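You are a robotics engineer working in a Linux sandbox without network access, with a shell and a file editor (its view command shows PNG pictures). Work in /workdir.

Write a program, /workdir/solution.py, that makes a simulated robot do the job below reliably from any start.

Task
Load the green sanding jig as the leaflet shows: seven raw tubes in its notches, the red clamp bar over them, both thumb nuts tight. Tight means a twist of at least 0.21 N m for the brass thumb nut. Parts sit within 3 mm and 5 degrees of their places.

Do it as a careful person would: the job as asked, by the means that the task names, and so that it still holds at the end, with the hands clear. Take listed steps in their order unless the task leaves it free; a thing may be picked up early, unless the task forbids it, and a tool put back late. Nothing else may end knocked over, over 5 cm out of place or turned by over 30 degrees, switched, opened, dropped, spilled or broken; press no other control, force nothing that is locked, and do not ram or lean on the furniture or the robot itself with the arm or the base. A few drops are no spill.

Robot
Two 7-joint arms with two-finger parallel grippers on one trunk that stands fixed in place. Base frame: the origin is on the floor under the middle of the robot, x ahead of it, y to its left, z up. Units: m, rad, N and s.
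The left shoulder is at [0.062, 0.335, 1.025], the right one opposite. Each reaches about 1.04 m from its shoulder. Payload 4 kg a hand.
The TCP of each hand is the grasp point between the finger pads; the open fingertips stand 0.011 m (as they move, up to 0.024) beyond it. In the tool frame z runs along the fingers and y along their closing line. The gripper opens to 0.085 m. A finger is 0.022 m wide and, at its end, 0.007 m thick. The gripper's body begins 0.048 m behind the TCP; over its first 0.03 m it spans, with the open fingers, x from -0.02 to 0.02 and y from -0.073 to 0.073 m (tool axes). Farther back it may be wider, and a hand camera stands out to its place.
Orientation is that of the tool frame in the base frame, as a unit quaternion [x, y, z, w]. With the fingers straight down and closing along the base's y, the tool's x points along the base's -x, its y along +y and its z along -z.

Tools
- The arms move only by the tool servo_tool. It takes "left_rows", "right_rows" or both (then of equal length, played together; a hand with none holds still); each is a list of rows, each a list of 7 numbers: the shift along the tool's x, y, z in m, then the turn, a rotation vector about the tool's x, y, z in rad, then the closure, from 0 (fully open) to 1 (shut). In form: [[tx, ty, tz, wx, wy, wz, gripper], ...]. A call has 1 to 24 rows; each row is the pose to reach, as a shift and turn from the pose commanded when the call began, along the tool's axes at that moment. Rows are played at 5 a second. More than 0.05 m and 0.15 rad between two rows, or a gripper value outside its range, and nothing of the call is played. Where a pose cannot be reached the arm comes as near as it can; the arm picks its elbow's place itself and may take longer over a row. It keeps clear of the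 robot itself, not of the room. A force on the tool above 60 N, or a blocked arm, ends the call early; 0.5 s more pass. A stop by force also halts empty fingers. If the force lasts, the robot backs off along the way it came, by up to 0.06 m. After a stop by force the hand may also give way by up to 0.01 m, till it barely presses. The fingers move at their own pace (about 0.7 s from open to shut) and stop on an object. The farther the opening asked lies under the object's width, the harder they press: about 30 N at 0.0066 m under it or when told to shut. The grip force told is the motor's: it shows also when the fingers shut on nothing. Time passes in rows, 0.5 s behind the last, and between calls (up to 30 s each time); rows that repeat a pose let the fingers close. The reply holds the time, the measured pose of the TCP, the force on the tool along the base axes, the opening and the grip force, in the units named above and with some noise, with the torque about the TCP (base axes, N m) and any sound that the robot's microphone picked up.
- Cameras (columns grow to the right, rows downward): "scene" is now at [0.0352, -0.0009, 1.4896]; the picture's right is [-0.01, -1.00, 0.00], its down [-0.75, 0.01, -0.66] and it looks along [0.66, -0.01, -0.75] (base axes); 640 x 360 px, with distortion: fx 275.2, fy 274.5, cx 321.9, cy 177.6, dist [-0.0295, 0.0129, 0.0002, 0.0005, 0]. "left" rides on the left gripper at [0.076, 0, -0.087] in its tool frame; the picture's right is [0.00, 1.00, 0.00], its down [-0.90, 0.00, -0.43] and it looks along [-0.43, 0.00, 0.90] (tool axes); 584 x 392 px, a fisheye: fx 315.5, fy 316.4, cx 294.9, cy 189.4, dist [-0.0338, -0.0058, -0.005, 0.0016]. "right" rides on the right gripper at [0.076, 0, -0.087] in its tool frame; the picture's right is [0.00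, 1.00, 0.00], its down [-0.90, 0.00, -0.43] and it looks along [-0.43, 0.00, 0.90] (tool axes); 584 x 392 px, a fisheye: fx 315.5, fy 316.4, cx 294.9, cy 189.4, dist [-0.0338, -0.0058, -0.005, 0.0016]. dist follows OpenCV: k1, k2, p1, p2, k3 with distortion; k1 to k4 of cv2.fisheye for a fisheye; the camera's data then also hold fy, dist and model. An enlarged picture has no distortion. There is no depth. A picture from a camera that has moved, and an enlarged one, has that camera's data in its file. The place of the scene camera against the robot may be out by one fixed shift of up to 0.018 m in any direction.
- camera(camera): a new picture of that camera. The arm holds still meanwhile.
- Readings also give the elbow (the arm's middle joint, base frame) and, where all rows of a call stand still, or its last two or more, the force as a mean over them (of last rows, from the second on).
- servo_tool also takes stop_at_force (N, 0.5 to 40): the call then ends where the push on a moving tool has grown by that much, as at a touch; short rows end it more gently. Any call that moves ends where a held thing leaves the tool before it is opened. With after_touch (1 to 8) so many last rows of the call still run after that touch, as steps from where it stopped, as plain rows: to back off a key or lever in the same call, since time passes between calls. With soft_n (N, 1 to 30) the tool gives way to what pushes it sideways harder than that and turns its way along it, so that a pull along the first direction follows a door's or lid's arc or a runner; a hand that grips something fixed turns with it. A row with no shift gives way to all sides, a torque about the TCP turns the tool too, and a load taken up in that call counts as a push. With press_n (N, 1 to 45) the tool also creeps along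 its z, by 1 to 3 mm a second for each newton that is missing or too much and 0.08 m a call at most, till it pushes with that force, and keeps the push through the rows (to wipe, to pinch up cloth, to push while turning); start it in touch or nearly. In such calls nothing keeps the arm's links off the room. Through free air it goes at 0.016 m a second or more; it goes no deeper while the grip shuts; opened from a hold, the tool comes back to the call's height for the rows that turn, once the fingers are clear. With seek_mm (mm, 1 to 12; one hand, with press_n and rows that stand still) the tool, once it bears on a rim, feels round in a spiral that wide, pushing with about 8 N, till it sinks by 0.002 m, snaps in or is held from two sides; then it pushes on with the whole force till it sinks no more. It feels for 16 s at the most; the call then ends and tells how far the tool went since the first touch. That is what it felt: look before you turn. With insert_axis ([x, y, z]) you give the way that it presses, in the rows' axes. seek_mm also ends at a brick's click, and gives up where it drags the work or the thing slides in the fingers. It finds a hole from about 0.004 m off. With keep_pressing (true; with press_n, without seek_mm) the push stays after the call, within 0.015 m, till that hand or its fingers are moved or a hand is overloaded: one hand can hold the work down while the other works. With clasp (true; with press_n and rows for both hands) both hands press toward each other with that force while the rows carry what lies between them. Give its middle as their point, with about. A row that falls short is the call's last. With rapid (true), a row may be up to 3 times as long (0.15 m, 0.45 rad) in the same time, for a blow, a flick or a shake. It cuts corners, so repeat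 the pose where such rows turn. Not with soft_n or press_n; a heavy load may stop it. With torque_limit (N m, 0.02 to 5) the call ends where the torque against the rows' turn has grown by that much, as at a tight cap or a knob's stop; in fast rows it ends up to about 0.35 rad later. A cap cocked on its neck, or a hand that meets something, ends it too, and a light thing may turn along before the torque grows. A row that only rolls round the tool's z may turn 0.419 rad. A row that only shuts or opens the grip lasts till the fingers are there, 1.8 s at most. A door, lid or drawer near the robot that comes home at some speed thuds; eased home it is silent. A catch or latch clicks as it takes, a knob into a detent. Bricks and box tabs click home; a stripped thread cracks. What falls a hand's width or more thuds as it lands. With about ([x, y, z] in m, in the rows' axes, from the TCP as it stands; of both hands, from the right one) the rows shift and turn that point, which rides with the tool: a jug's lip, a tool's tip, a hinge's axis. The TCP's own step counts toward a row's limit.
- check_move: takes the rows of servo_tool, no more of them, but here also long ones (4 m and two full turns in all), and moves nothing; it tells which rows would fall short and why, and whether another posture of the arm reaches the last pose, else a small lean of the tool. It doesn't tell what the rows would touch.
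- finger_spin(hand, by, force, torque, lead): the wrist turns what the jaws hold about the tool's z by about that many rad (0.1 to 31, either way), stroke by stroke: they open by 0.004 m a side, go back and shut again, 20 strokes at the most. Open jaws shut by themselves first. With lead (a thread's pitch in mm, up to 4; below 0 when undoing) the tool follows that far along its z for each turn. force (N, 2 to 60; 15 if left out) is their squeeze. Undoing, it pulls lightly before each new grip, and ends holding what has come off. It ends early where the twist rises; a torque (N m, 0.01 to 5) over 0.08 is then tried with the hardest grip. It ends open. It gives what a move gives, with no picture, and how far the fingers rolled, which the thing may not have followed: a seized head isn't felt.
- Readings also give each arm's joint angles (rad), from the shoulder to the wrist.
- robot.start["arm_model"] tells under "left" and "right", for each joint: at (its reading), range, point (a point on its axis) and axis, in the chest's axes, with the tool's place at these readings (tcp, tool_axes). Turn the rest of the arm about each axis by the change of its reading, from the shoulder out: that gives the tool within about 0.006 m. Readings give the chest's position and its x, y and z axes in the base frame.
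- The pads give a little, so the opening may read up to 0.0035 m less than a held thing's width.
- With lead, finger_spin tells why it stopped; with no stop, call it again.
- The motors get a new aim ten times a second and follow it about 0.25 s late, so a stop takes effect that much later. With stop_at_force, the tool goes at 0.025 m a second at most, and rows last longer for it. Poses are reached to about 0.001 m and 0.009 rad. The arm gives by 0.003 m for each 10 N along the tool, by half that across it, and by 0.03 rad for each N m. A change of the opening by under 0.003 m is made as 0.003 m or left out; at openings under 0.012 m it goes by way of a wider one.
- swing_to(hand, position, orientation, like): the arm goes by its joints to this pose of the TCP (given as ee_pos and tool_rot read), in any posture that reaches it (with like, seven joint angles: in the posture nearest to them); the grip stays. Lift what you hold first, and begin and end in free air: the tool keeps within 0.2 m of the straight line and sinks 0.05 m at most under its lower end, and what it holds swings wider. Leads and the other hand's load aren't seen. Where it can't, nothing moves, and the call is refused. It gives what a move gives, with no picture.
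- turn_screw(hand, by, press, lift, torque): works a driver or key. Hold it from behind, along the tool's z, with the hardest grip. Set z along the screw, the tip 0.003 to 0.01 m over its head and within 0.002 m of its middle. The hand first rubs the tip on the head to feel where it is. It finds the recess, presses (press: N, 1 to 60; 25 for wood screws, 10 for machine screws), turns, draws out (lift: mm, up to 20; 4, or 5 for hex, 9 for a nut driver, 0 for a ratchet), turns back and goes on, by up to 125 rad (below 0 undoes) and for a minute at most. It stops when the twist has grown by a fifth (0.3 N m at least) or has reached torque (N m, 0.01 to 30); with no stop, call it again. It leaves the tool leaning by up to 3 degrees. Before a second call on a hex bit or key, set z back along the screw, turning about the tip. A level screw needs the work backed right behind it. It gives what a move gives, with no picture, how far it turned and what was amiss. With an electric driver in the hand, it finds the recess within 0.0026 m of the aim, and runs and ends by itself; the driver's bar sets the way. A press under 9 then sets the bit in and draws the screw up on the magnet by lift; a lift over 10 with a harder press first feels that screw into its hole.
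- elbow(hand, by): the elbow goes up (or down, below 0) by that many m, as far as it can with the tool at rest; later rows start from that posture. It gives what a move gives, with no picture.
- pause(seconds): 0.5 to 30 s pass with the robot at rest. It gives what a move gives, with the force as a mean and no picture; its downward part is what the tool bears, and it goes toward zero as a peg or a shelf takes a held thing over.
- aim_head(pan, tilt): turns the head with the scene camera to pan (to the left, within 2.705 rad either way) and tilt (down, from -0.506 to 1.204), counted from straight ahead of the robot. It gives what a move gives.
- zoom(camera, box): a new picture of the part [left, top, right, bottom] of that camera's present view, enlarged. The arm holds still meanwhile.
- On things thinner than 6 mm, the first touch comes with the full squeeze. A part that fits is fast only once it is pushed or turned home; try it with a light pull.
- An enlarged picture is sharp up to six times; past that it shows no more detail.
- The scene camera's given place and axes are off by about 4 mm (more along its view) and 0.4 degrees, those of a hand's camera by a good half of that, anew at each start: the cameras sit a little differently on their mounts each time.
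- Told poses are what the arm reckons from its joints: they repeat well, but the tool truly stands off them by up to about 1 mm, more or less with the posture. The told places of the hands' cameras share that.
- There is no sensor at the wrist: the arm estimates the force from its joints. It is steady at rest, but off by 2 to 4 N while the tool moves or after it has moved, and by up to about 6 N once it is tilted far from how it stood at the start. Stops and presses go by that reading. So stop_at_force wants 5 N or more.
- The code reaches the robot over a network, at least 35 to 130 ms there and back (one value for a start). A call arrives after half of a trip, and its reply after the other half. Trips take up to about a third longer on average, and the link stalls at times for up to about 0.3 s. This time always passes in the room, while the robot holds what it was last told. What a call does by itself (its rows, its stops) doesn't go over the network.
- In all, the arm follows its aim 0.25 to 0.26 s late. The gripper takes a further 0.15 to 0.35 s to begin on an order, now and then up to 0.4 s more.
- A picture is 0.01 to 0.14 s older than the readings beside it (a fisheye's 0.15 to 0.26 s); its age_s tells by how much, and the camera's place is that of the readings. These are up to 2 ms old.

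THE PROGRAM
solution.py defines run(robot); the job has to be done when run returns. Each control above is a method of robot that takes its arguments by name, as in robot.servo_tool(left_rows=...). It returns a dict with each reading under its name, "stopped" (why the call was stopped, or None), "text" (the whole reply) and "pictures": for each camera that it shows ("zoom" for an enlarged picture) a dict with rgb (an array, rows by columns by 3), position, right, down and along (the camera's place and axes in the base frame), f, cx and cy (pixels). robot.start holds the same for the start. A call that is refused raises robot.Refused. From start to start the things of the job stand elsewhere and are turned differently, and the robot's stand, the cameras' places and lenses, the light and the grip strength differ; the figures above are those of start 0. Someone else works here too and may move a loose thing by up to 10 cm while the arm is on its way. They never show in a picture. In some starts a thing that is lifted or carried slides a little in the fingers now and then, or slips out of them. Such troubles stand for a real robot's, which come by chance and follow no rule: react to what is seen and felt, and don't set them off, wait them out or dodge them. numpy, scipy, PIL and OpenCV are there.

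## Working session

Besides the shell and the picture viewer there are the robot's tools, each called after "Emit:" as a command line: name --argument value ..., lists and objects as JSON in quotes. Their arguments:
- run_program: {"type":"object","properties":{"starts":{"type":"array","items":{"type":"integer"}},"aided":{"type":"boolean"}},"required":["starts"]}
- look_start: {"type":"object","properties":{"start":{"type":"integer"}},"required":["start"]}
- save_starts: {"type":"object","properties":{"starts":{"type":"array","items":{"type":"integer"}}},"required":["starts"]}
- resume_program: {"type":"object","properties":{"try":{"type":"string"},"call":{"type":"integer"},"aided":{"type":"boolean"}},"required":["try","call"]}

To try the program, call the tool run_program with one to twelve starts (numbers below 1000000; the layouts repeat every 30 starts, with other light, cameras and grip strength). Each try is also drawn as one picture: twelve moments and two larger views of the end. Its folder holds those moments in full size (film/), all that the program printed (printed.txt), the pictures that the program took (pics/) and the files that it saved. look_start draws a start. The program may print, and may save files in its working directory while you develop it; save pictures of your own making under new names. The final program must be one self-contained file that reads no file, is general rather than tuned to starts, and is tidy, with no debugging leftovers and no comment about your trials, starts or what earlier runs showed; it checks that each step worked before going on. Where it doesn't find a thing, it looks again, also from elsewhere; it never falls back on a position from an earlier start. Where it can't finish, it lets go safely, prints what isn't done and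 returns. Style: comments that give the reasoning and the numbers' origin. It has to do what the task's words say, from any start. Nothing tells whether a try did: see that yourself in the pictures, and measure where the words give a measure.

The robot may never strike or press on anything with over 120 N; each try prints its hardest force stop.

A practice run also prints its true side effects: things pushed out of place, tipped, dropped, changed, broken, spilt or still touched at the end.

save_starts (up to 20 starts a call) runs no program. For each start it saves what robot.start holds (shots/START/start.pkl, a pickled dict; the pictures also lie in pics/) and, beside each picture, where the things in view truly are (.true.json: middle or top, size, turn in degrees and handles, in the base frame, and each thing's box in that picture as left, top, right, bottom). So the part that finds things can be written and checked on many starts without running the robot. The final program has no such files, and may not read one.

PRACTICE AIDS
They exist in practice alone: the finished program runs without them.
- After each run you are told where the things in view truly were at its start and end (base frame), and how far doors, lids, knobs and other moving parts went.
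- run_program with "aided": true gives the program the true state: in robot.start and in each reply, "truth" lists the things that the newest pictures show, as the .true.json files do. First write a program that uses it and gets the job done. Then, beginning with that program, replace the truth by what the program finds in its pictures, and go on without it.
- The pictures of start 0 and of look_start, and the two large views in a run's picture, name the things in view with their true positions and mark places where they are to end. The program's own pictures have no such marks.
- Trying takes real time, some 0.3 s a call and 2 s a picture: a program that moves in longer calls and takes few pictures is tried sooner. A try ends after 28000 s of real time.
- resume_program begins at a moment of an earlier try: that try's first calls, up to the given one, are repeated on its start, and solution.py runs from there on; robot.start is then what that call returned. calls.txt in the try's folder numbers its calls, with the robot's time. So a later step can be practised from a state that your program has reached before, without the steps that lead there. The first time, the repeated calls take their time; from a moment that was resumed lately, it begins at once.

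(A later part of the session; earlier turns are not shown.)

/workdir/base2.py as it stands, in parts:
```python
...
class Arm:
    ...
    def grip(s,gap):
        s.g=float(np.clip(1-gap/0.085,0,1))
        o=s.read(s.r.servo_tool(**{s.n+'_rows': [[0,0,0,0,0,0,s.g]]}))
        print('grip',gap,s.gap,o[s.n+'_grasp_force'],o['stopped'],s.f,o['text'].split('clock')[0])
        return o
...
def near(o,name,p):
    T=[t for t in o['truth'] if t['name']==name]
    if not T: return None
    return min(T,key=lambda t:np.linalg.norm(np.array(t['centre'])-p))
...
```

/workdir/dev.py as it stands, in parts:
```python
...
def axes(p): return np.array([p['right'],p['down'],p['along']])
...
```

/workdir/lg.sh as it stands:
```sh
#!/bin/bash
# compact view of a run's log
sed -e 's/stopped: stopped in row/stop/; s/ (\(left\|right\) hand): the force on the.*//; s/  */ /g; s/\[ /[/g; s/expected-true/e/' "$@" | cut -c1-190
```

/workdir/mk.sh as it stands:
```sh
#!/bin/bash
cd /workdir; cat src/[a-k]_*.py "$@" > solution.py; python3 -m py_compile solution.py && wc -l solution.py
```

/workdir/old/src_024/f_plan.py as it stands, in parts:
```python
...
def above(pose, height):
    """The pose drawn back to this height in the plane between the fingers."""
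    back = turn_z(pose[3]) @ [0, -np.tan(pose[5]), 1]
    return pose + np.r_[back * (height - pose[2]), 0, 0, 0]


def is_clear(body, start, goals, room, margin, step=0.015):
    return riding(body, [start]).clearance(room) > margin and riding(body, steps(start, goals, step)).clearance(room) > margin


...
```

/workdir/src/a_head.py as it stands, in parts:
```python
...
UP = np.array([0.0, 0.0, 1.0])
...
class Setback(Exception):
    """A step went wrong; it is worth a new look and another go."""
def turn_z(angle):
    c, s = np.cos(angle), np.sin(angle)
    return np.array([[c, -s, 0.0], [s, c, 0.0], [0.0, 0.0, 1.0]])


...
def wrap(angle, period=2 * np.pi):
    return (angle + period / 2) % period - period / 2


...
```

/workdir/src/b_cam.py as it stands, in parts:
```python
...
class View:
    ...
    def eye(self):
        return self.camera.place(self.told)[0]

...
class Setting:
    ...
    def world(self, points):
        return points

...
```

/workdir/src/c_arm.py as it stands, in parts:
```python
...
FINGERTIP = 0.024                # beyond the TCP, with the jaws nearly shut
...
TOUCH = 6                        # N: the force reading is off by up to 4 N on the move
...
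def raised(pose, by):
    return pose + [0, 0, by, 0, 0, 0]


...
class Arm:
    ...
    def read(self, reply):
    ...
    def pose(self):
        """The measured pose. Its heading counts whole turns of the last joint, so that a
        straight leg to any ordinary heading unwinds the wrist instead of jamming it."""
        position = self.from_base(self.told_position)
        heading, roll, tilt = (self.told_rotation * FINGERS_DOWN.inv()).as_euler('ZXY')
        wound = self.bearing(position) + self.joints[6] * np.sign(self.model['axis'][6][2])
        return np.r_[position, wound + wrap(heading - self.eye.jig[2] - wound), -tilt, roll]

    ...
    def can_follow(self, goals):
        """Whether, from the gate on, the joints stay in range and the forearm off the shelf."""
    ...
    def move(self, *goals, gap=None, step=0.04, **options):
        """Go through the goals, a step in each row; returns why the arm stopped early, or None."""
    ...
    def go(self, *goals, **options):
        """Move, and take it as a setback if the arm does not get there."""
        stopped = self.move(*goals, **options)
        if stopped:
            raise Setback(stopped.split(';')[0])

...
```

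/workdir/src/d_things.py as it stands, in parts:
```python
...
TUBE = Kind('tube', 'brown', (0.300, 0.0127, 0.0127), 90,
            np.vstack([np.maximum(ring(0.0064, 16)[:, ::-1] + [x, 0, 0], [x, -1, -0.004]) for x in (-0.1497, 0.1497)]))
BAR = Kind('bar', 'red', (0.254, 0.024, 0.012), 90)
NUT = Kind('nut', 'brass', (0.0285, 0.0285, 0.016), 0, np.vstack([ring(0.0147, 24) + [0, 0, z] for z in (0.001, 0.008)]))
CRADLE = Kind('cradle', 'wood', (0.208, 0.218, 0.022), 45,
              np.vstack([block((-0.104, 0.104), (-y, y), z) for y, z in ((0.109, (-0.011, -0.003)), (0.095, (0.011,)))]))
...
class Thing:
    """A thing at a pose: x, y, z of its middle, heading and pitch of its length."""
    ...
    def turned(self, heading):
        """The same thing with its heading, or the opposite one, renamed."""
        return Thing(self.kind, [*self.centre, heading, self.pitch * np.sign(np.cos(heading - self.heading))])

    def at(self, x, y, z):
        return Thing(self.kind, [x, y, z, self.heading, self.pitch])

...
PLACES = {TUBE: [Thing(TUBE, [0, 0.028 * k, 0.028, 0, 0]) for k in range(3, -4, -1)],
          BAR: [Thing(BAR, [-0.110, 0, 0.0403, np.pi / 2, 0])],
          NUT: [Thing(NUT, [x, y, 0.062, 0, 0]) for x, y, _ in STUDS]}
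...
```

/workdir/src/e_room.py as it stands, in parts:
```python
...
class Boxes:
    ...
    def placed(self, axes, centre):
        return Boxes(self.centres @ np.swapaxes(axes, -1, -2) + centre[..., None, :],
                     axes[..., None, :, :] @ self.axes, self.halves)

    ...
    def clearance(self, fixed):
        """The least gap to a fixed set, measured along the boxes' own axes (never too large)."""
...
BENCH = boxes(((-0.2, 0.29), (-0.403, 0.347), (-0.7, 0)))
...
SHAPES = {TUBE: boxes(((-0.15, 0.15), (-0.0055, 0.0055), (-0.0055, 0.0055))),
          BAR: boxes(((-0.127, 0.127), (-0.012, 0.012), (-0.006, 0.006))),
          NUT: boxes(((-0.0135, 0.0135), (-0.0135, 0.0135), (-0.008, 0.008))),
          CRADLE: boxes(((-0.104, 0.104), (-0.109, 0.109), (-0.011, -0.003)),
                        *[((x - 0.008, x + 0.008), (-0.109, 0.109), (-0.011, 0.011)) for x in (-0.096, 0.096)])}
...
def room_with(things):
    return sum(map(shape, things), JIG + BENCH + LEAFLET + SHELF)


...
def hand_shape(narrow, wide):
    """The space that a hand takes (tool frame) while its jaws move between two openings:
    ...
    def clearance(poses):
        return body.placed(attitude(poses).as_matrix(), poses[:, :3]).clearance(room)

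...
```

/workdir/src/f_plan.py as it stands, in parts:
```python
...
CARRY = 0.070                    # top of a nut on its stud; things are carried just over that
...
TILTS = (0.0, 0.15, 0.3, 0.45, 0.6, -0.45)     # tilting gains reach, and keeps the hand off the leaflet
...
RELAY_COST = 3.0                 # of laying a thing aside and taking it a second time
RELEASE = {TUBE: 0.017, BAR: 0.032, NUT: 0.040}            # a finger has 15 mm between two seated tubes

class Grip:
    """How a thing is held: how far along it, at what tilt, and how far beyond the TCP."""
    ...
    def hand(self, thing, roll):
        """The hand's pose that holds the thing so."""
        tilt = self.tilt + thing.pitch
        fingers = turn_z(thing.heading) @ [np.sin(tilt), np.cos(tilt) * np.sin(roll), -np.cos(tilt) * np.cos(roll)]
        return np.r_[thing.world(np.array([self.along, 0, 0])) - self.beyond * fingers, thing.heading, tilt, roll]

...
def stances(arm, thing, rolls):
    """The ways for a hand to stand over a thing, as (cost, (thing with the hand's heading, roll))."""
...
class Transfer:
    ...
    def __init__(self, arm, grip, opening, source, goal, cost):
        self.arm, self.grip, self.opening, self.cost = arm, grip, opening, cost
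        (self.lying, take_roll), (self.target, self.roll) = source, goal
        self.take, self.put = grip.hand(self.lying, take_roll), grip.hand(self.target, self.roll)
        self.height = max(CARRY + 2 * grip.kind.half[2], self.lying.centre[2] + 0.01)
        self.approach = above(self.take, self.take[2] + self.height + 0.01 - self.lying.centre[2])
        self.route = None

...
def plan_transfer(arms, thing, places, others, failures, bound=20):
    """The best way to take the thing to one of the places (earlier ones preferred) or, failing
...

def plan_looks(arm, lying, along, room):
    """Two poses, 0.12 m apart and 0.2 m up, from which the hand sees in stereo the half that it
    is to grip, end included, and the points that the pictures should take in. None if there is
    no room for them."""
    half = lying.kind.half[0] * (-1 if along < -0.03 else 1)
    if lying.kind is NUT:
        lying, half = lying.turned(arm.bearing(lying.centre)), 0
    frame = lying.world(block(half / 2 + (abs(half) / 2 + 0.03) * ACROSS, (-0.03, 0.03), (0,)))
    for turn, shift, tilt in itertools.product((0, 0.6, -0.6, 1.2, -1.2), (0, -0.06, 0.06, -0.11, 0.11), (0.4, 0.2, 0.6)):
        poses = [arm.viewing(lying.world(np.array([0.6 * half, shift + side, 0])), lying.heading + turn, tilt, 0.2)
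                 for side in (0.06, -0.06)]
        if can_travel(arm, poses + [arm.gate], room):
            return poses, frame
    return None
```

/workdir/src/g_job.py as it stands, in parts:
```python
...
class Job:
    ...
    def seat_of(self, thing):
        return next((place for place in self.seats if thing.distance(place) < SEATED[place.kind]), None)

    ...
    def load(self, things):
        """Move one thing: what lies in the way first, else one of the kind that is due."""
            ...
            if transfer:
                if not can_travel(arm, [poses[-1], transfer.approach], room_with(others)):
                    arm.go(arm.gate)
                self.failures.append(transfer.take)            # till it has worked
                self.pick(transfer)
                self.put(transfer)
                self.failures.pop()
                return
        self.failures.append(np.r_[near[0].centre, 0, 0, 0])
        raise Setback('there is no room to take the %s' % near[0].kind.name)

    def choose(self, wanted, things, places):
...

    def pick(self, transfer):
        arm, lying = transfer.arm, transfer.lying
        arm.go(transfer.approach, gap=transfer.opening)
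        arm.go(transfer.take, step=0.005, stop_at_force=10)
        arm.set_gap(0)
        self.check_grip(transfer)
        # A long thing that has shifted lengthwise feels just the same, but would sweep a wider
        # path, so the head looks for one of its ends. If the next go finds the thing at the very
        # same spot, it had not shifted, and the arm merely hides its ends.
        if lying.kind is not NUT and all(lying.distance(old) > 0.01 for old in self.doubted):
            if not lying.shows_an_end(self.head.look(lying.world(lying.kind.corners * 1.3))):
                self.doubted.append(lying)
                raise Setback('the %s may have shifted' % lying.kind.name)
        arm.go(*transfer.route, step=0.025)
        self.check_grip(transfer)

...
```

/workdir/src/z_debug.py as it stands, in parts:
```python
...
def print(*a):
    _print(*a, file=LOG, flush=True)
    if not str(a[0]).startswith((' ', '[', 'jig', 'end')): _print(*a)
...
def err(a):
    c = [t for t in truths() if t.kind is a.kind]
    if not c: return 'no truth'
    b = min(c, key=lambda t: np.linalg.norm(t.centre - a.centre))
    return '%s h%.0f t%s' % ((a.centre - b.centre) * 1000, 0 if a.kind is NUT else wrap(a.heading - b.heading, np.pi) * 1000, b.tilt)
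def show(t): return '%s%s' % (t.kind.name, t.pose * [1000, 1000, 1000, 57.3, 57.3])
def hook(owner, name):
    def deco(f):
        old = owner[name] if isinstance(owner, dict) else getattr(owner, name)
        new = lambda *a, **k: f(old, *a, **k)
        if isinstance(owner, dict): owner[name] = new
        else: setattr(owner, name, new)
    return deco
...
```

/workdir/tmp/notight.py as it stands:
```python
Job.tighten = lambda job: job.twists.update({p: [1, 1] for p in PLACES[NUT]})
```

```bash
cd /workdir && python3 - <<'EOF'
p='src/f_plan.py'; s=open(p).read()
s=s.replace("""        self.height = max(CARRY + 2 * grip.kind.half[2], self.lying.centre[2] + 0.01)
""","""        # Held off its middle, a thing may sag by 10 degrees.
        self.height = max(CARRY + 2 * grip.kind.half[2], self.lying.centre[2] + 0.01) + 0.25 * abs(grip.along)
""")
s=s.replace("""def plan_looks(arm""","""def plan_drag(arm, thing, places, others):
    \"\"\"For a thing that leaves the fingers no room: hand poses that come down on its back, draw it
    to where it can be taken, and rise again. None if there is no such way.\"\"\"
    kind, room = thing.kind, room_with(others)
    for shift in sorted(np.array(DRAGS) @ thing.turned(wrap(thing.heading, np.pi)).axes.T, key=np.linalg.norm):
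        moved = thing.at(*(thing.centre + shift))
        swept = SHAPES[kind].placed(thing.axes, np.linspace(thing.centre, moved.centre, 9)[1:] + 0.002 * UP)
        on_bench = (np.abs(moved.centre - BENCH.centres[0]) < BENCH.halves[0] - 0.03)[:2].all()
        if not (on_bench and swept.clearance(room) > -0.002 and plan_transfer([arm], moved, places, others, [], 12)):
            continue
        for tilt, along, (_, stance) in itertools.product(TILTS, (0, -0.4, 0.4), stances(arm, thing, (0,))):
            start = Grip(kind, along * kind.half[0], tilt, FINGERTIP + kind.half[2] + 0.011 * abs(tilt)).hand(*stance)
            end = start + np.r_[shift, 0, 0, 0]
            poses = [above(start, 0.115), start, end, above(end, 0.115)]
            if is_clear(hand_shape(DRAG_GAP, DRAG_GAP), arm.gate, poses, room, 0) and arm.can_follow(poses):
                return poses
    return None


def plan_looks(arm""")
s=s.replace("""RELEASE = {""","""DRAGS = ((0, 0.025, 0), (0, -0.025, 0), (-0.05, 0, 0), (0.05, 0, 0), (-0.09, 0, 0))    # along and across a thing
DRAG_GAP = 0.007                 # a tube's back wedges between the fingertips
RELEASE = {""")
open(p,'w').write(s)
p='src/g_job.py'; s=open(p).read()
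s=s.replace("""        self.failures.append(np.r_[near[0].centre, 0, 0, 0])
        raise Setback('there is no room to take the %s' % near[0].kind.name)
""","""        thing = measured[near[0]]
        poses = plan_drag(arm, thing, places, [other for other in things if other is not thing])
        if poses:
            self.drag(arm, *poses)
        else:
            self.failures.append(np.r_[thing.centre, 0, 0, 0])
        raise Setback('there was no room to take the %s' % thing.kind.name)
""")
s=s.replace("""    def pick(self, transfer):
""","""    def drag(self, arm, over, start, end, away):
        \"\"\"The pads have more friction than the bench, so a thing follows when they bear on it.\"\"\"
        arm.go(arm.gate, over, gap=DRAG_GAP)
        arm.go(raised(start, 0.008), step=0.005, stop_at_force=10)
        if arm.move(raised(start, -0.005), step=0.002, stop_at_force=TOUCH):
            arm.move(np.r_[end[:2], arm.pose[2], end[3:]], step=0.004, press_n=8)
        arm.go(away, step=0.015)

    def pick(self, transfer):
""")
open(p,'w').write(s)
EOF
cat > t20.py <<'EOF'
exec(open('vis.py').read())
class Fake:
    def __init__(s,n): s.start=pickle.load(open(f'shots/{n}/start.pkl','rb'))
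rng=np.random.default_rng(0)
def case(jig,cradle,thing,nseated,side):
    job=Job(Fake(0))
    for a in job.arms: a.eye.setting[:3]=jig
    others=[cradle]+PLACES[TUBE][:nseated]
    places=PLACES[thing.kind][nseated if thing.kind is TUBE else 0:]
    t0=time.time(); arm=job.arms[side]
    t=plan_transfer([arm],thing,places,others,[])
    d=None if t else plan_drag(arm,thing,places,others)
    print(jig[:2],'cr',cradle.centre[:2]*1000,thing.kind.name,thing.pose[[0,1,3]]*1000,nseated,'->', t and 'take a%.0f b%.1f c%.1f'%(t.grip.along*1000,t.grip.beyond*1000,t.cost), d and ('drag',(d[2]-d[1])[:2]*1000,d[1][3:]),'%.1fs'%(time.time()-t0))
for k in range(14):
    jig=np.array([rng.choice([.685,.735]),rng.choice([-.072,.028,.128]),0])
    cy=rng.uniform(-.27,-.257); cr=Thing(CRADLE,[rng.uniform(-.06,0),cy,.011,0,0])
    case(jig,cr,Thing(TUBE,[rng.uniform(-.03,.01),rng.uniform(cy+.109+.0065,-.1345),.00635,0,0]),rng.integers(7),1)
for k in range(5):
    jig=np.array([rng.choice([.685,.735]),rng.choice([-.072,.028,.128]),0])
    case(jig,cr,Thing(BAR,[rng.uniform(-.03,.02),.141+rng.uniform(0,.006),.006,0,0]),7,0)
EOF
python3 t20.py
```

```text
[0.73 0.03] cr [ -57.54 -266.49] tube [ -29.34 -137.58    0.  ] 4 -> None ('drag', array([-50.,   0.]), array([0., 0., 0.])) 3.8s
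[0.73 0.03] cr [ -27.38 -260.52] tube [   7.4  -136.44    0.  ] 4 -> None ('drag', array([-90.,   0.]), array([-0.,  0.,  0.])) 5.5s
[ 0.73 -0.07] cr [ -57.98 -258.85] tube [  -0.81 -141.8     0.  ] 0 -> None None 5.2s
[ 0.73 -0.07] cr [ -34.64 -266.1 ] tube [ -28.87 -148.6     0.  ] 3 -> None ('drag', array([-50.,   0.]), array([-0.,  0.,  0.])) 2.4s
[0.69 0.13] cr [ -23.08 -261.59] tube [ -14.65 -134.53    0.  ] 5 -> None ('drag', array([-50.,   0.]), array([0., 0., 0.])) 3.7s
[0.73 0.03] cr [ -18.69 -261.54] tube [ -14.44 -144.48    0.  ] 4 -> None ('drag', array([-50.,   0.]), array([0., 0., 0.])) 3.5s
[0.73 0.13] cr [ -41.39 -263.17] tube [ -10.57 -135.96    0.  ] 0 -> None ('drag', array([-50.,   0.]), array([0.  , 0.15, 0.  ])) 3.9s
[0.73 0.03] cr [ -40.69 -262.57] tube [  -6.23 -142.82    0.  ] 2 -> None ('drag', array([-50.,   0.]), array([0., 0., 0.])) 4.2s
[0.73 0.03] cr [ -46.37 -258.43] tube [  -5.07 -142.22    0.  ] 2 -> None ('drag', array([-50.,   0.]), array([0., 0., 0.])) 3.1s
[0.73 0.03] cr [  -7.41 -266.89] tube [ -27.66 -145.71    0.  ] 5 -> take a-120 b21.5 c12.6 None 1.6s
[ 0.73 -0.07] cr [ -12.22 -264.15] tube [ -20.77 -147.91    0.  ] 3 -> take a-120 b21.5 c11.3 None 1.6s
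[0.69 0.13] cr [ -25.18 -268.82] tube [ -18.05 -140.67    0.  ] 1 -> None ('drag', array([-50.,   0.]), array([-0.,  0.,  0.])) 3.1s
[ 0.73 -0.07] cr [ -38.09 -257.75] tube [ -25.78 -137.38    0.  ] 5 -> None ('drag', array([-50.,   0.]), array([-0.,  0.,  0.])) 3.6s
[0.73 0.03] cr [ -30.01 -257.59] tube [ -12.99 -137.38    0.  ] 3 -> None ('drag', array([-50.,   0.]), array([0., 0., 0.])) 3.0s
[0.69 0.13] cr [ -30.01 -257.59] bar [ 17.45 143.76   0.  ] 7 -> None ('drag', array([ 0., 25.]), array([0., 0., 0.])) 0.8s
[0.73 0.13] cr [ -30.01 -257.59] bar [ -5.13 144.18   0.  ] 7 -> None ('drag', array([ 0., 25.]), array([-0.,  0.,  0.])) 0.8s
[0.69 0.13] cr [ -30.01 -257.59] bar [ -9.27 145.41   0.  ] 7 -> None ('drag', array([ 0., 25.]), array([0., 0., 0.])) 0.8s
[0.73 0.13] cr [ -30.01 -257.59] bar [ 16.6  141.69   0.  ] 7 -> None ('drag', array([ 0., 25.]), array([0., 0., 0.])) 0.8s
[0.69 0.13] cr [ -30.01 -257.59] bar [ 16.37 146.81   0.  ] 7 -> None ('drag', array([ 0., 25.]), array([0., 0., 0.])) 0.9s
```

```bash
cd /workdir && python3 - <<'EOF'
p='src/f_plan.py'; s=open(p).read()
s=s.replace("sorted(np.array(DRAGS) @ thing.turned(wrap(thing.heading, np.pi)).axes.T, key=np.linalg.norm)","np.array(DRAGS) @ turn_z(wrap(thing.heading, np.pi)).T")
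s=s.replace("places, others, [], 12)","places, others, [])")
open(p,'w').write(s)
EOF
cat > tmp/faults.py <<'EOF'
import random
RND = random.Random()
COUNT = {TUBE: 0, BAR: 0, NUT: 0}
@hook(Job, 'find_jig')
def _(old, job):
    old(job); RND.seed(int(job.head.jig[1] * 1e7))
@hook(Job, 'pick')
def _(old, job, t):
    k = t.grip.kind; n = COUNT[k]; COUNT[k] += 1
    def retarget(pose):
        t.target = Thing(k, pose); t.roll = 0; t.put = t.grip.hand(t.target, 0)
        t.route = [t.route[0], raised(t.put, t.height - t.target.centre[2])]
        print('      FAULT retarget', show(t.target))
    if k is TUBE and n == 3 and t.arm.side == 'right': retarget([RND.uniform(-0.02, 0), -0.140, 0.024, 0, 0])
    if k is BAR and n == 0 and t.arm.side == 'left' and abs(t.lying.heading) < 0.5: retarget([0, 0.143, 0.018, 0, 0])
    if k is BAR and n == 1 or k is NUT and n == 0:
        t.put = t.put + [0.007, 0, 0, 0, 0, 0]; t.route[-1] = t.route[-1] + [0.007, 0, 0, 0, 0, 0]; print('      FAULT offset')
    old(job, t)
ONCE = set()
@hook(globals(), 'located')
def _(old, thing, views, others):
    r = old(thing, views, others)
    if r and thing.kind is TUBE and COUNT[TUBE] == 1 and 'shift' not in ONCE:
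        ONCE.add('shift'); r = r.at(*r.world(np.array([-0.05 * np.sign(np.cos(r.heading)), 0, 0]))); print('      FAULT shift')
    return r
@hook(Job, 'survey')
def _(old, job):
    things = old(job)
    if job.empty:
        due = job.empty[0].kind
        if sum(p.kind is due for p in job.empty) == 1 and due not in ONCE:
            ONCE.add(due); print('      FAULT hide', due.name)
            things = [t for t in things if t.kind is not due or job.seat_of(t)]
    return things
@hook(Job, 'search')
def _(old, job, kind, things):
    r = old(job, kind, things); print('      search', [(show(t), err(t)) for t in r]); return r
@hook(Job, 'drag')
def _(old, job, arm, *poses):
    print('      drag', poses[1][:3] * 1000, (poses[2] - poses[1])[:2] * 1000, poses[1][3:]); old(job, arm, *poses)
EOF
./mk.sh src/z_debug.py tmp/notight.py tmp/faults.py
```

```text
1510 solution.py
```

Emit:
run_program --starts '[120,122,125,128,132,143]' --aided true

```text
start 120: the program ran to its end; ended at 975 s after 470 calls; force stops 0; side effects: none; picture: runs/028_start120/film.png
truly, at the start (base frame, m): raw tube middle [0.706, -0.374, 0.762], turned -2.0 degrees; raw tube middle [0.707, -0.343, 0.762], turned -2.0 degrees; raw tube middle [0.709, -0.312, 0.762], turned -2.0 degrees; raw tube middle [0.71, -0.281, 0.762], turned -2.0 degrees; raw tube middle [0.711, -0.25, 0.762], turned -2.0 degrees; raw tube middle [0.712, -0.219, 0.762], turned -2.0 degrees; raw tube middle [0.714, -0.188, 0.762], turned -2.0 degrees; red clamp bar middle [0.755, 0.157, 0.746], turned 2.0 degrees; brass thumb nut middle [0.584, 0.228, 0.748], turned -80.0 degrees; brass thumb nut middle [0.708, 0.257, 0.748], turned -104.0 degrees; long wooden cradle middle [0.71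, -0.281, 0.751], turned -2.0 degrees
truly, at the end (base frame, m): raw tube middle [0.735, -0.022, 0.768], turned 0.0 degrees; raw tube middle [0.735, 0.007, 0.768], turned 0.0 degrees; raw tube middle [0.735, -0.106, 0.768], turned 0.0 degrees; raw tube middle [0.736, 0.035, 0.768], turned 0.0 degrees; raw tube middle [0.735, -0.049, 0.768], turned 0.0 degrees; raw tube middle [0.735, -0.078, 0.768], turned 0.0 degrees; raw tube middle [0.735, 0.063, 0.768], turned 0.0 degrees; red clamp bar middle [0.626, -0.021, 0.78], turned -90.0 degrees; brass thumb nut middle [0.625, -0.135, 0.802], turned -62.0 degrees; brass thumb nut middle [0.625, 0.091, 0.802], turned -127.0 degrees; long wooden cradle middle [0.71, -0.282, 0.751], turned -2.0 degrees
Looking again: the tube may have shifted
Looking again: there was no room to take the tube
Looking again: there was no room to take the tube
Looking again: there was no room to take the tube
Looking again: there was no room to take the tube
Looking again: the arm fell short
Looking again: the arm fell short
Looking again: the bar does not go down into its place
Done: the jig is loaded and both nuts are tight.

start 122: the program ran to its end; ended at 624 s after 318 calls; force stops 0; side effects: sj tube3 on the floor; picture: runs/028_start122/film.png
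truly, at the start (base frame, m): raw tube middle [0.618, -0.334, 0.762], turned 0.0 degrees; raw tube middle [0.618, -0.303, 0.762], turned 0.0 degrees; raw tube middle [0.618, -0.272, 0.762], turned 0.0 degrees; raw tube middle [0.618, -0.241, 0.762], turned 0.0 degrees; raw tube middle [0.618, -0.21, 0.762], turned 0.0 degrees; raw tube middle [0.618, -0.179, 0.762], turned 0.0 degrees; raw tube middle [0.618, -0.148, 0.762], turned 0.0 degrees; red clamp bar middle [0.674, 0.223, 0.746], turned -7.0 degrees; brass thumb nut middle [0.804, 0.304, 0.748], turned 6.0 degrees; brass thumb nut middle [0.712, 0.298, 0.748], turned 115.0 degrees; long wooden cradle middle [0.618, -0.241, 0.751], turned 0.0 degrees
truly, at the end (base frame, m): raw tube middle [0.684, 0.0, 0.768], turned 0.0 degrees; raw tube middle [0.684, 0.028, 0.768], turned 0.0 degrees; raw tube middle [0.684, 0.056, 0.768], turned 0.0 degrees; raw tube middle [-0.25, 0.562, 0.006], turned -145.0 degrees; raw tube middle [0.685, 0.085, 0.768], turned 0.0 degrees; raw tube middle [0.685, -0.027, 0.768], turned 0.0 degrees; raw tube middle [0.684, 0.113, 0.768], turned 0.0 degrees; red clamp bar middle [0.674, 0.223, 0.746], turned -7.0 degrees; brass thumb nut middle [0.804, 0.304, 0.748], turned 6.0 degrees; brass thumb nut middle [0.712, 0.298, 0.748], turned 115.0 degrees; long wooden cradle middle [0.617, -0.243, 0.751], turned 0.0 degrees
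Looking again: the tube does not go down into its place
Looking again: the arm fell short
Looking again: the tube is not where it was seen
Looking again: the tube is not where it was seen
Looking again: the tube is not where it was seen
Looking again: the tube is not where it was seen
Looking again: the tube is not where it was seen
Looking again: the tube is not where it was seen
Looking again: the tube is not where it was seen
Looking again: the tube is not where it was seen
Looking again: the tube is not where it was seen
Looking again: the tube is not where it was seen
Not done, as go after go went wrong: 1 tube(s) not in place, 1 bar(s) not in place, 2 nut(s) not in place, the left nut not tight, the right nut not tight.

start 125: the program ran to its end; ended at 814 s after 429 calls; force stops 0; side effects: none; picture: runs/028_start125/film.png
truly, at the start (base frame, m): raw tube middle [0.677, -0.373, 0.762], turned -2.0 degrees; raw tube middle [0.678, -0.342, 0.762], turned -2.0 degrees; raw tube middle [0.679, -0.311, 0.762], turned -2.0 degrees; raw tube middle [0.68, -0.28, 0.762], turned -2.0 degrees; raw tube middle [0.681, -0.249, 0.762], turned -2.0 degrees; raw tube middle [0.682, -0.218, 0.762], turned -2.0 degrees; raw tube middle [0.683, -0.187, 0.762], turned -2.0 degrees; red clamp bar middle [0.645, 0.151, 0.746], turned -3.0 degrees; brass thumb nut middle [0.756, 0.234, 0.748], turned 6.0 degrees; brass thumb nut middle [0.547, 0.23, 0.748], turned -175.0 degrees; long wooden cradle middle [0.68, -0.28, 0.751], turned -2.0 degrees
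truly, at the end (base frame, m): raw tube middle [0.685, -0.021, 0.768], turned 0.0 degrees; raw tube middle [0.685, 0.006, 0.768], turned 0.0 degrees; raw tube middle [0.685, -0.106, 0.768], turned 0.0 degrees; raw tube middle [0.686, 0.035, 0.768], turned 0.0 degrees; raw tube middle [0.685, -0.05, 0.768], turned 0.0 degrees; raw tube middle [0.685, -0.078, 0.768], turned 0.0 degrees; raw tube middle [0.685, 0.062, 0.768], turned 0.0 degrees; red clamp bar middle [0.576, -0.022, 0.78], turned -90.0 degrees; brass thumb nut middle [0.575, 0.091, 0.802], turned 9.0 degrees; brass thumb nut middle [0.575, -0.135, 0.802], turned -65.0 degrees; long wooden cradle middle [0.68, -0.281, 0.751], turned -2.0 degrees
Looking again: the tube may have shifted
Looking again: the arm fell short
Looking again: the arm fell short
Looking again: there was no room to take the nut
Looking again: the arm fell short
Looking again: the fingers do not hold the nut
Done: the jig is loaded and both nuts are tight.

start 128: the program ran to its end; ended at 936 s after 468 calls; force stops 0; side effects: none; picture: runs/028_start128/film.png
truly, at the start (base frame, m): raw tube middle [0.685, -0.273, 0.762], turned 0.0 degrees; raw tube middle [0.685, -0.242, 0.762], turned 0.0 degrees; raw tube middle [0.685, -0.211, 0.762], turned 0.0 degrees; raw tube middle [0.685, -0.18, 0.762], turned 0.0 degrees; raw tube middle [0.685, -0.149, 0.762], turned 0.0 degrees; raw tube middle [0.685, -0.118, 0.762], turned 0.0 degrees; raw tube middle [0.685, -0.087, 0.762], turned 0.0 degrees; red clamp bar middle [0.67, 0.25, 0.746], turned -1.0 degrees; brass thumb nut middle [0.613, 0.325, 0.748], turned 67.0 degrees; brass thumb nut middle [0.704, 0.325, 0.748], turned -91.0 degrees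; long wooden cradle middle [0.685, -0.18, 0.751], turned 0.0 degrees
truly, at the end (base frame, m): raw tube middle [0.684, 0.05, 0.768], turned 0.0 degrees; raw tube middle [0.684, 0.078, 0.768], turned 0.0 degrees; raw tube middle [0.686, 0.106, 0.768], turned 0.0 degrees; raw tube middle [0.686, -0.006, 0.768], turned 0.0 degrees; raw tube middle [0.685, 0.134, 0.768], turned 0.0 degrees; raw tube middle [0.684, 0.023, 0.768], turned 0.0 degrees; raw tube middle [0.684, 0.163, 0.768], turned 0.0 degrees; red clamp bar middle [0.576, 0.077, 0.78], turned -90.0 degrees; brass thumb nut middle [0.575, 0.191, 0.802], turned 49.0 degrees; brass thumb nut middle [0.575, -0.035, 0.802], turned -136.0 degrees; long wooden cradle middle [0.685, -0.18, 0.751], turned 0.0 degrees
Looking again: the tube does not go down into its place
Looking again: there was no room to take the tube
Looking again: there was no room to take the tube
Looking again: there was no room to take the tube
Looking again: there was no room to take the tube
Looking again: there was no room to take the tube
Looking again: the arm fell short
Looking again: there was no room to take the bar
Looking again: the bar does not go down into its place
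Done: the jig is loaded and both nuts are tight.

start 132: the program ran to its end; ended at 654 s after 343 calls; force stops 0; side effects: none; picture: runs/028_start132/film.png
truly, at the start (base frame, m): raw tube middle [0.676, -0.236, 0.762], turned 2.0 degrees; raw tube middle [0.675, -0.205, 0.762], turned 2.0 degrees; raw tube middle [0.674, -0.174, 0.762], turned 2.0 degrees; raw tube middle [0.672, -0.143, 0.762], turned 2.0 degrees; raw tube middle [0.671, -0.112, 0.762], turned 2.0 degrees; raw tube middle [0.67, -0.081, 0.762], turned 2.0 degrees; raw tube middle [0.739, 0.18, 0.759], turned -60.0 degrees; red clamp bar middle [0.757, 0.311, 0.746], turned 0.0 degrees; brass thumb nut middle [0.649, 0.425, 0.748], turned -64.0 degrees; brass thumb nut middle [0.835, 0.371, 0.748], turned 141.0 degrees; long wooden cradle middle [0.672, -0.143, 0.751], turned 2.0 degrees
truly, at the end (base frame, m): raw tube middle [0.735, 0.044, 0.768], turned 0.0 degrees; raw tube middle [0.735, 0.072, 0.768], turned 0.0 degrees; raw tube middle [0.735, 0.1, 0.768], turned 0.0 degrees; raw tube middle [0.735, 0.128, 0.768], turned 0.0 degrees; raw tube middle [0.735, 0.184, 0.768], turned 0.0 degrees; raw tube middle [0.734, 0.157, 0.768], turned 0.0 degrees; raw tube middle [0.735, 0.212, 0.768], turned 0.0 degrees; red clamp bar middle [0.626, 0.127, 0.78], turned -90.0 degrees; brass thumb nut middle [0.625, 0.015, 0.802], turned -178.0 degrees; brass thumb nut middle [0.625, 0.241, 0.802], turned 137.0 degrees; long wooden cradle middle [0.672, -0.143, 0.751], turned 2.0 degrees
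Looking again: the tube may have shifted
Looking again: the arm fell short
Looking again: the bar does not go down into its place
Done: the jig is loaded and both nuts are tight.

start 143: the program ran to its end; ended at 1188 s after 559 calls; force stops 0; side effects: none; picture: runs/028_start143/film.png
truly, at the start (base frame, m): raw tube middle [0.672, -0.375, 0.762], turned -1.0 degrees; raw tube middle [0.672, -0.344, 0.762], turned -1.0 degrees; raw tube middle [0.673, -0.313, 0.762], turned -1.0 degrees; raw tube middle [0.674, -0.282, 0.762], turned -1.0 degrees; raw tube middle [0.674, -0.251, 0.762], turned -1.0 degrees; raw tube middle [0.77, -0.017, 0.756], turned -91.0 degrees; raw tube middle [0.635, 0.069, 0.757], turned 120.0 degrees; red clamp bar middle [0.637, 0.172, 0.746], turned -4.0 degrees; brass thumb nut middle [0.662, 0.263, 0.748], turned 133.0 degrees; brass thumb nut middle [0.837, 0.239, 0.748], turned -22.0 degrees; long wooden cradle middle [0.674, -0.282, 0.751], turned -1.0 degrees
truly, at the end (base frame, m): raw tube middle [0.685, -0.077, 0.768], turned 0.0 degrees; raw tube middle [0.684, -0.049, 0.768], turned 0.0 degrees; raw tube middle [0.685, -0.021, 0.768], turned 0.0 degrees; raw tube middle [0.684, 0.006, 0.768], turned 0.0 degrees; raw tube middle [0.684, 0.034, 0.768], turned 0.0 degrees; raw tube middle [0.685, 0.063, 0.768], turned 180.0 degrees; raw tube middle [0.685, -0.106, 0.768], turned 0.0 degrees; red clamp bar middle [0.575, -0.022, 0.78], turned -90.0 degrees; brass thumb nut middle [0.587, -0.132, 0.8], turned 113.0 degrees; brass thumb nut middle [0.575, 0.091, 0.802], turned -68.0 degrees; long wooden cradle middle [0.674, -0.283, 0.751], turned -1.0 degrees
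Looking again: there was no room to take the tube
Looking again: stopped in row 3 (right hand): the held thing left the tool
Looking again: there was no room to take the tube
Looking again: there was no room to take the tube
Looking again: there was no room to take the tube
Looking again: there was no room to take the tube
Looking again: there was no room to take the tube
Looking again: there was no room to take the tube
Looking again: there was no room to take the tube
Looking again: the arm fell short
Looking again: the arm fell short
Looking again: the bar does not go down into its place
Done: the jig is loaded and both nuts are tight.
```

```bash
cd /workdir; for s in 122 143; do echo == $s; ./lg.sh runs/028_start$s/log.txt | grep -v "^ end\|nutx\|carried" | sed -e 's/seated \[[^]]*\]//' | cut -c1-165 | head -78; done
```

```text
== 122
jig [685. 28. 740.] [-4.4 -16.1 -4.4] [1.1 -0.2 -1.4] [-0.1 1. 2.4] t 68 0.96 0.87 0.85
[43] t 68 survey ctttttttbnn  moved []
 located tube[-66.9 -175.9 22. -0.2 -0. ] err [0.1 0.1 0. ] h-3 t0 -> ('[0.6 -0.6 0.1] h-4 t0', 'sup 0.67', 'p0')
 located tube[-67.2 -207.1 22. -0.1 0. ] err [-0.2 -0.1 0. ] h-2 t0 -> ('[0.6 -1.1 0. ] h0 t0', 'sup 0.70', 'p-0')
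 [48] right along 0 tilt 0.30 beyond 17.5 open 19 h -0 roll 0.0 -> tube[0. 84. 28. -0. 0.] roll 0.0 via 0
 put e [1. 0. -0.] h0 t0
[61] t 104 survey ctttttttbnn  moved ['tube[-1. 84. 28. 0. 0.]']
 located tube[-67.1 -207.2 22.1 -0.1 0. ] err [-0.1 -0.2 0.1] h-1 t0 -> ('[0.5 -0.5 0.1] h-3 t0', 'sup 0.69', 'p0')
 FAULT shift
 located tube[-67.4 -238.1 22. -0.1 -0. ] err [-0.4 -0.1 0. ] h-2 t0 -> ('[0.5 -1. 0.1] h-0 t0', 'sup 0.68', 'p0')
 [66] right along -20 tilt 0.15 beyond 17.5 open 19 h -0 roll 0.0 -> tube[0. 56. 28. 0. 0.] roll 0.0 via 0
 [72] SLIDE tube [69.1 0.7 27.9 0. ] -> [68.9 1.3 21.1 0. ] z 61
 [73] stop 6
Looking again: the tube does not go down into its place
 [77] SLIDE tube [69.4 1.2 19.6 0. ] -> [69.3 0.4 24.4 0. ] z 43
 [77] stop 7
[83] t 150 survey ctttttttbnn  moved []
 located tube[-67.6 -238.1 22. -0.1 -0. ] err [-0.6 -0.1 0. ] h-1 t0 -> ('[0.4 -0.5 0. ] h0 t0', 'sup 0.67', 'p-0')
 located tube[-67.6 -269.1 22. -0.1 -0. ] err [-0.6 -0.1 0. ] h-2 t0 -> ('[0.3 -0.5 0. ] h-1 t0', 'sup 0.70', 'p-0')
 located tube[-67.5 -207.5 22.1 -0.2 0. ] err [-0.5 -0.5 0.1] h-4 t0 -> ('[0.4 -0. 0. ] h-8 t0', 'sup 0.64', 'p-0')
 [88] right along 0 tilt 0.30 beyond 17.5 open 19 h 0 roll 0.0 -> tube[0. 56. 28. 0. 0.] roll 0.0 via 0
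 [95] stop 11
 put e [1. -0. -0.] h0 t0
[101] t 186 survey ctttttttbnn  moved ['tube[-1. 56. 28. 0. 0.]']
 located tube[-67.4 -269.2 22.1 -0.1 0. ] err [-0.4 -0.2 0.1] h-1 t0 -> ('[0.4 -0.5 0. ] h-1 t0', 'sup 0.67', 'p0')
 located tube[-67.4 -300.3 22.1 -0.1 0. ] err [-0.4 -0.3 0.1] h-2 t0 -> ('[0.3 -0.9 0. ] h1 t0', 'sup 0.70', 'p-0')
 FAULT retarget tube[-4.7 -140. 24. 0. 0. ]
 [106] right along 0 tilt 0.15 beyond 17.5 open 19 h -0 roll 0.0 -> tube[-4.7 -140. 24. 0. 0. ] roll 0.0 via 0
 put e [0.3 0. 18. ] h0 t0
[119] t 220 survey ctttttttbnn  moved ['tube[-5. -140. 6. 0. 0.]']
 located tube[-67.6 -300.4 22.1 -0.1 0. ] err [-0.6 -0.4 0.1] h-2 t0 -> ('[0.7 -1.3 0. ] h5 t0', 'sup 0.65', 'p0')
 located tube[-67.9 -331.3 22. -0.1 -0. ] err [-0.9 -0.3 0. ] h-1 t0 -> ('[0.7 -1.6 0. ] h6 t0', 'sup 0.67', 'p0')
 [124] right along 0 tilt 0.15 beyond 17.5 open 19 h 0 roll 0.0 -> tube[0. 28. 28. 0. 0.] roll 0.0 via 0
 put e [1. 0. -0.] h0 t0
[137] t 257 survey ctttttttbnn  moved ['tube[-1. 28. 28. 0. 0.]']
 located tube[-68. -331.5 22.1 -0.1 0. ] err [-1. -0.5 0.1] h-2 t0 -> ('[0.1 -1.1 0. ] h-0 t0', 'sup 0.67', 'p-0')
 located tube[-67.8 -363.3 22. -0. -0. ] err [-0.8 -1.3 0. ] h-0 t0 -> ('[0.1 -1.3 0. ] h1 t0', 'sup 0.67', 'p-0')
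 [142] right along 0 tilt 0.15 beyond 17.5 open 19 h -0 roll 0.0 -> tube[0. 0. 28. -0. 0.] roll 0.0 via 0
 [149] stop 11
 put e [1. 0. -0.] h0 t0
[155] t 293 survey ctttttttbnn  moved ['tube[-1. 0. 28. 0. 0.]']
 located tube[-67.9 -363.5 22. 0.2 -0. ] err [-0.9 -1.5 0. ] h4 t0 -> ('[0.2 -0.9 0.1] h2 t0', 'sup 0.77', 'p0')
 [160] right along 0 tilt 0.15 beyond 17.5 open 31 h 0 roll 0.0 -> tube[0. -28. 28. -0. 0.] roll 0.0 via 0
 put e [1. 0. -0.] h-0 t0
[173] t 330 survey ctttttttbnn  moved ['tube[-1. -28. 28. 0. 0.]']
 located tube[-67.2 -207.4 22.1 -0.2 0. ] err [-0.2 -0.4 0.1] h-4 t0 -> ('[0.4 -0.6 0.1] h-6 t0', 'sup 0.67', 'p0')
 [178] right along 0 tilt 0.00 beyond 17.5 open 31 h -0 roll 0.0 -> tube[0. -56. 28. -0. 0.] roll 0.0 via 0
 [185] stop 11
 put e [0. -1. -0.] h0 t0
[191] t 362 survey ctttttttbnn  moved ['tube[0. -55. 28. 0. 0.]']
 FAULT hide tube
 search [('tube[-4.8 -140.4 6.4 0.3 0. ]', '[0.2 -0.4 0.4] h6 t0')]
 located tube[-4.8 -140.4 6.4 0.3 0. ] err [0.2 -0.4 0.4] h6 t0 -> ('[0.6 -0.7 0.4] h7 t0', 'sup 0.90', 'p0')
 drag [55.6 -140.2 36.7] [-90. -0.7] [0. 0. 0.]
 [213] MOVED tube[-5. -140. 6. 0. 0.] -> tube[-5. -135. 6. 0. 0.] hand 72 -> 68
 [213] stop 9
Looking again: the arm fell short
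[220] t 427 survey ctttttttbnn  moved ['tube[-348. -439. 208. 0. 0.]']
 [221] ['heard: thud']
 [222] MOVED tube[-480. -117. -734. -145. 0.] -> tube[-718. 224. -734. -145. 0.] hand 947 -> 962
 [224] MOVED tube[-718. 224. -734. -145. 0.] -> tube[-805. 347. -734. -145. 0.] hand 1023 -> 1051
 located tube[11.9 359.8 6.3 -0. -0. ] err [12.9 274.8 -21.7] h-1 t0 -> None
Looking again: the tube is not where it was seen
[230] t 447 survey ctttttttbnn  moved []
 located tube[11.2 359.3 6.3 -0.1 -0. ] err [12.2 274.3 -21.7] h-1 t0 -> None
Looking again: the tube is not where it was seen
[240] t 467 survey ctttttttbnn  moved []
 located tube[12.3 359.9 6.3 0. -0. ] err [13.3 274.9 -21.7] h0 t0 -> None
Looking again: the tube is not where it was seen
[250] t 487 survey ctttttttbnn  moved []
 located tube[11.8 359.4 6.3 -0. -0. ] err [12.8 274.4 -21.7] h-1 t0 -> None
Looking again: the tube is not where it was seen
[260] t 506 survey ctttttttbnn  moved []
 located tube[11.6 359.6 6.3 0. -0. ] err [12.6 274.6 -21.7] h0 t0 -> None
Looking again: the tube is not where it was seen
[270] t 526 survey ctttttttbnn  moved []
 located tube[11.8 359.7 6.3 -0. -0. ] err [12.8 274.7 -21.7] h-1 t0 -> None
Looking again: the tube is not where it was seen
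== 143
jig [685. -22. 740.] [11.9 -8. 5.2] [-0.6 0.4 0.4] [-0.5 0.3 1.1] t 67 0.88 0.86 0.86
[43] t 67 survey ctttttttbnn  moved []
 located tube[-49.2 92.6 16.4 -60.7 0. ] err [0.8 1.6 -0.6] h-13 t0 -> ('[0.7 2.3 -0.6] h-3 t0', 'sup 0.86', 'p-0')
 located bar[-47.8 193.6 6. -4.4 0. ] err [0.2 -0.4 0. ] h-6 t0 -> ('[0.6 -0.2 -0. ] h-7 t0', 'sup 0.86', 'p-0')
 [49] right along -20 tilt 0.00 beyond 21.5 open 31 h 120 roll -0.1 -> tube[-10.1 -166.9 22. -1.1 0. ] roll 0.0 via 0
 put e [0.9 -0.9 -0. ] h-2 t0
[63] t 115 survey ctttttttbnn  moved ['tube[-11. -166. 22. -1. 0.]']
 located tube[85.7 5.1 16.4 -90.5 0. ] err [0.7 0.1 0.4] h9 t0 -> ('[0.3 -1.5 0.4] h3 t0', 'sup 0.94', 'p0')
 FAULT shift
 located tube[-11.1 -166.5 22. -1. -0. ] err [-0.1 -0.5 0. ] h-0 t0 -> None
 located bar[-47.9 193.6 6. -4.3 -0. ] err [0.1 -0.4 -0. ] h-6 t0 -> None
Looking again: there was no room to take the tube
[73] t 141 survey ctttttttbnn  moved []
 located tube[85.7 5.1 16.4 -90.5 0. ] err [0.7 0.1 0.4] h9 t0 -> ('[0.5 -2.1 0.3] h4 t0', 'sup 0.92', 'p-0')
 located tube[-11. -166.5 22. -1. -0. ] err [-0. -0.5 0. ] h0 t0 -> None
 located bar[-47.9 193.6 6. -4.3 0. ] err [0.1 -0.4 -0. ] h-6 t0 -> None
 [78] right along -120 tilt 0.15 beyond 23.2 open 31 h 89 roll -0.1 -> tube[-10.5 -198.1 22. -1.2 0. ] roll 0.0 via 0
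 [84] SLIDE tube [120.4 -1.3 41.4 0. ] -> [103.1 -36.1 83.7 0. ] z 137
 [85] stop 3 (right hand): the held thing left the tool; the commanded 
Looking again: stopped in row 3 (right hand): the held thing left the tool
[90] t 182 survey ctttttttbnn  moved ['tube[18. -56. 26. -117. 0.]']
 located tube[26.8 -59.4 16.3 66.6 -0. ] err [8.8 -3.4 -9.7] h63 t25 -> ('[0.5 0.4 1.5] h4 t25', 'sup 0.93', 'p-68')
 located tube[-11. -166.5 22. -1. -0. ] err [-0. -0.5 0. ] h-0 t0 -> None
 [95] right along 0 tilt 0.30 beyond 17.5 open 31 h 63 roll 0.0 -> tube[0. 84. 28. 0. 0.] roll 0.0 via 0
 put e [0. 0. -0.] h0 t23
[108] t 218 survey ctttttttbnn  moved ['tube[0. 84. 28. 180. 0.]']
 located tube[-11.1 -166.5 22. -1. -0. ] err [-0.1 -0.5 0. ] h-0 t0 -> ('[-0.1 -0.7 0.1] h-0 t0', 'sup 0.67', 'p0')
 FAULT retarget tube[-8.1 -140. 24. 0. 0. ]
 [113] right along 0 tilt 0.15 beyond 17.5 open 31 h -1 roll 0.0 -> tube[-8.1 -140. 24. 0. 0. ] roll 0.0 via 0
 put e [-0.1 0. 18. ] h0 t0
[126] t 250 survey ctttttttbnn  moved ['tube[-8. -140. 6. 0. 0.]']
 located tube[-10.4 -230.1 22.1 -0.9 0. ] err [0.6 -1.1 0.1] h1 t0 -> ('[0.8 -0.8 0. ] h1 t0', 'sup 0.63', 'p-0')
 located tube[-11.5 -260.9 22. -0.9 -0. ] err [-0.5 -0.9 0. ] h1 t0 -> ('[0.1 -1.3 0. ] h4 t0', 'sup 0.65', 'p-0')
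 [131] right along 0 tilt 0.15 beyond 17.5 open 19 h -1 roll 0.0 -> tube[0. 56. 28. 0. 0.] roll 0.0 via 0
 put e [1. -0. -0.] h0 t0
[144] t 286 survey ctttttttbnn  moved ['tube[-1. 56. 28. 0. 0.]']
 located tube[-11.6 -261.1 22. -0.9 -0. ] err [-0.6 -1.1 0. ] h2 t0 -> ('[-0.1 -0.9 0. ] h2 t0', 'sup 0.67', 'p0')
 located tube[-12.3 -292.1 22.1 -1. 0. ] err [-0.3 -1.1 0.1] h-0 t0 -> ('[0.3 -1.5 0. ] h6 t0', 'sup 0.66', 'p0')
 [149] right along 0 tilt 0.15 beyond 17.5 open 19 h -1 roll 0.0 -> tube[0. 28. 28. -0. 0.] roll 0.0 via 0
 put e [0. -0. -0.] h-0 t0
[163] t 321 survey ctttttttbnn  moved ['tube[0. 28. 28. 0. 0.]']
 located tube[-12.1 -292.2 22.1 -0.9 0. ] err [-0.1 -1.2 0.1] h1 t0 -> ('[0.1 -1.2 0. ] h2 t0', 'sup 0.67', 'p-0')
 located tube[-12.7 -323.1 22. -1. -0. ] err [0.3 -1.1 0. ] h0 t0 -> ('[0.4 -1.6 0. ] h5 t0', 'sup 0.67', 'p-0')
 [168] right along 0 tilt 0.15 beyond 17.5 open 19 h -1 roll 0.0 -> tube[0. 0. 28. 0. 0.] roll 0.0 via 0
 put e [0. -0. -0.] h0 t0
[181] t 354 survey ctttttttbnn  moved ['tube[0. 0. 28. 0. 0.]']
 located tube[-12.5 -323.3 22.1 -0.9 0. ] err [0.5 -1.3 0.1] h2 t0 -> ('[0.6 -1. 0.1] h2 t0', 'sup 0.67', 'p0')
 located tube[-13.2 -354.2 22. -0.9 -0. ] err [-0.2 -1.2 0. ] h2 t0 -> ('[-0.2 -2.4 0.1] h14 t0', 'sup 0.72', 'p0')
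 [186] right along 0 tilt 0.00 beyond 17.5 open 19 h -1 roll 0.0 -> tube[0. -28. 28. -0. 0.] roll 0.0 via 0
 put e [1. 0. -0.] h-0 t0
[199] t 388 survey ctttttttbnn  moved ['tube[-1. -28. 28. 0. 0.]']
 located tube[-13.3 -354.4 22.1 -0.8 0. ] err [-0.3 -1.4 0.1] h3 t0 -> ('[0.1 -1.1 0.1] h5 t0', 'sup 0.67', 'p0')
 [204] right along 0 tilt 0.00 beyond 17.5 open 31 h -1 roll 0.0 -> tube[0. -56. 28. 0. 0.] roll 0.0 via 0
 put e [0. -0. -0.] h0 t0
[217] t 421 survey ctttttttbnn  moved ['tube[0. -56. 28. 0. 0.]']
 FAULT hide tube
 search [('tube[-7.6 -140.5 6.3 0.1 0. ]', '[0.4 -0.5 0.3] h1 t0')]
 located tube[-7.6 -140.5 6.3 0.1 0. ] err [0.4 -0.5 0.3] h1 t0 -> ('[0.4 -0.6 0.4] h2 t0', 'sup 0.87', 'p0')
 drag [-7.6 -140.6 36.7] [-50. -0.1] [0. 0. 0.]
Looking again: there was no room to take the tube
[244] t 478 survey ctttttttbnn  moved []
 located tube[-8.2 -141.3 6.3 0.1 -0. ] err [-0.2 -1.3 0.3] h1 t0 -> ('[0.1 -0.4 0.4] h-1 t0', 'sup 0.60', 'p0')
 drag [-17.8 -140.4 38.5] [-50. 0.1] [-0. 0.3 0. ]
Looking again: there was no room to take the tube
[258] t 514 survey ctttttttbnn  moved []
 located tube[-9.9 -140.4 6.3 -0. -0. ] err [0.1 -0.4 0.3] h-0 t0 -> ('[0.2 -0.2 0.4] h1 t0', 'sup 0.83', 'p-0')
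 drag [-9.8 -140.2 36.7] [-50. -0.] [0. -0. 0.]
Looking again: there was no room to take the tube
[271] t 546 survey ctttttttbnn  moved []
 located tube[-10.3 -140.9 6.3 0. -0. ] err [-0.3 -0.9 0.3] h0 t0 -> ('[0.7 0.3 0.4] h-6 t0', 'sup 0.67', 'p-0')
 drag [-19.2 -139.7 38.5] [-50. 0.3] [-0. 0.3 0. ]
 [281] MOVED tube[-10. -140. 6. 0. 0.] -> tube[-13. -138. 6. 0. 0.] hand 32 -> 124
Looking again: there was no room to take the tube
[285] t 582 survey ctttttttbnn  moved ['tube[-13. -138. 6. 0. 0.]']
 located tube[-12.5 -138.8 6.3 -0.1 -0. ] err [0.5 -0.8 0.3] h-1 t0 -> ('[0.6 -0.9 0.4] h1 t0', 'sup 0.44', 'p0')
 drag [-12.4 -138.9 36.7] [-50. -0.] [0. 0. 0.]
Looking again: there was no room to take the tube
[298] t 613 survey ctttttttbnn  moved []
```

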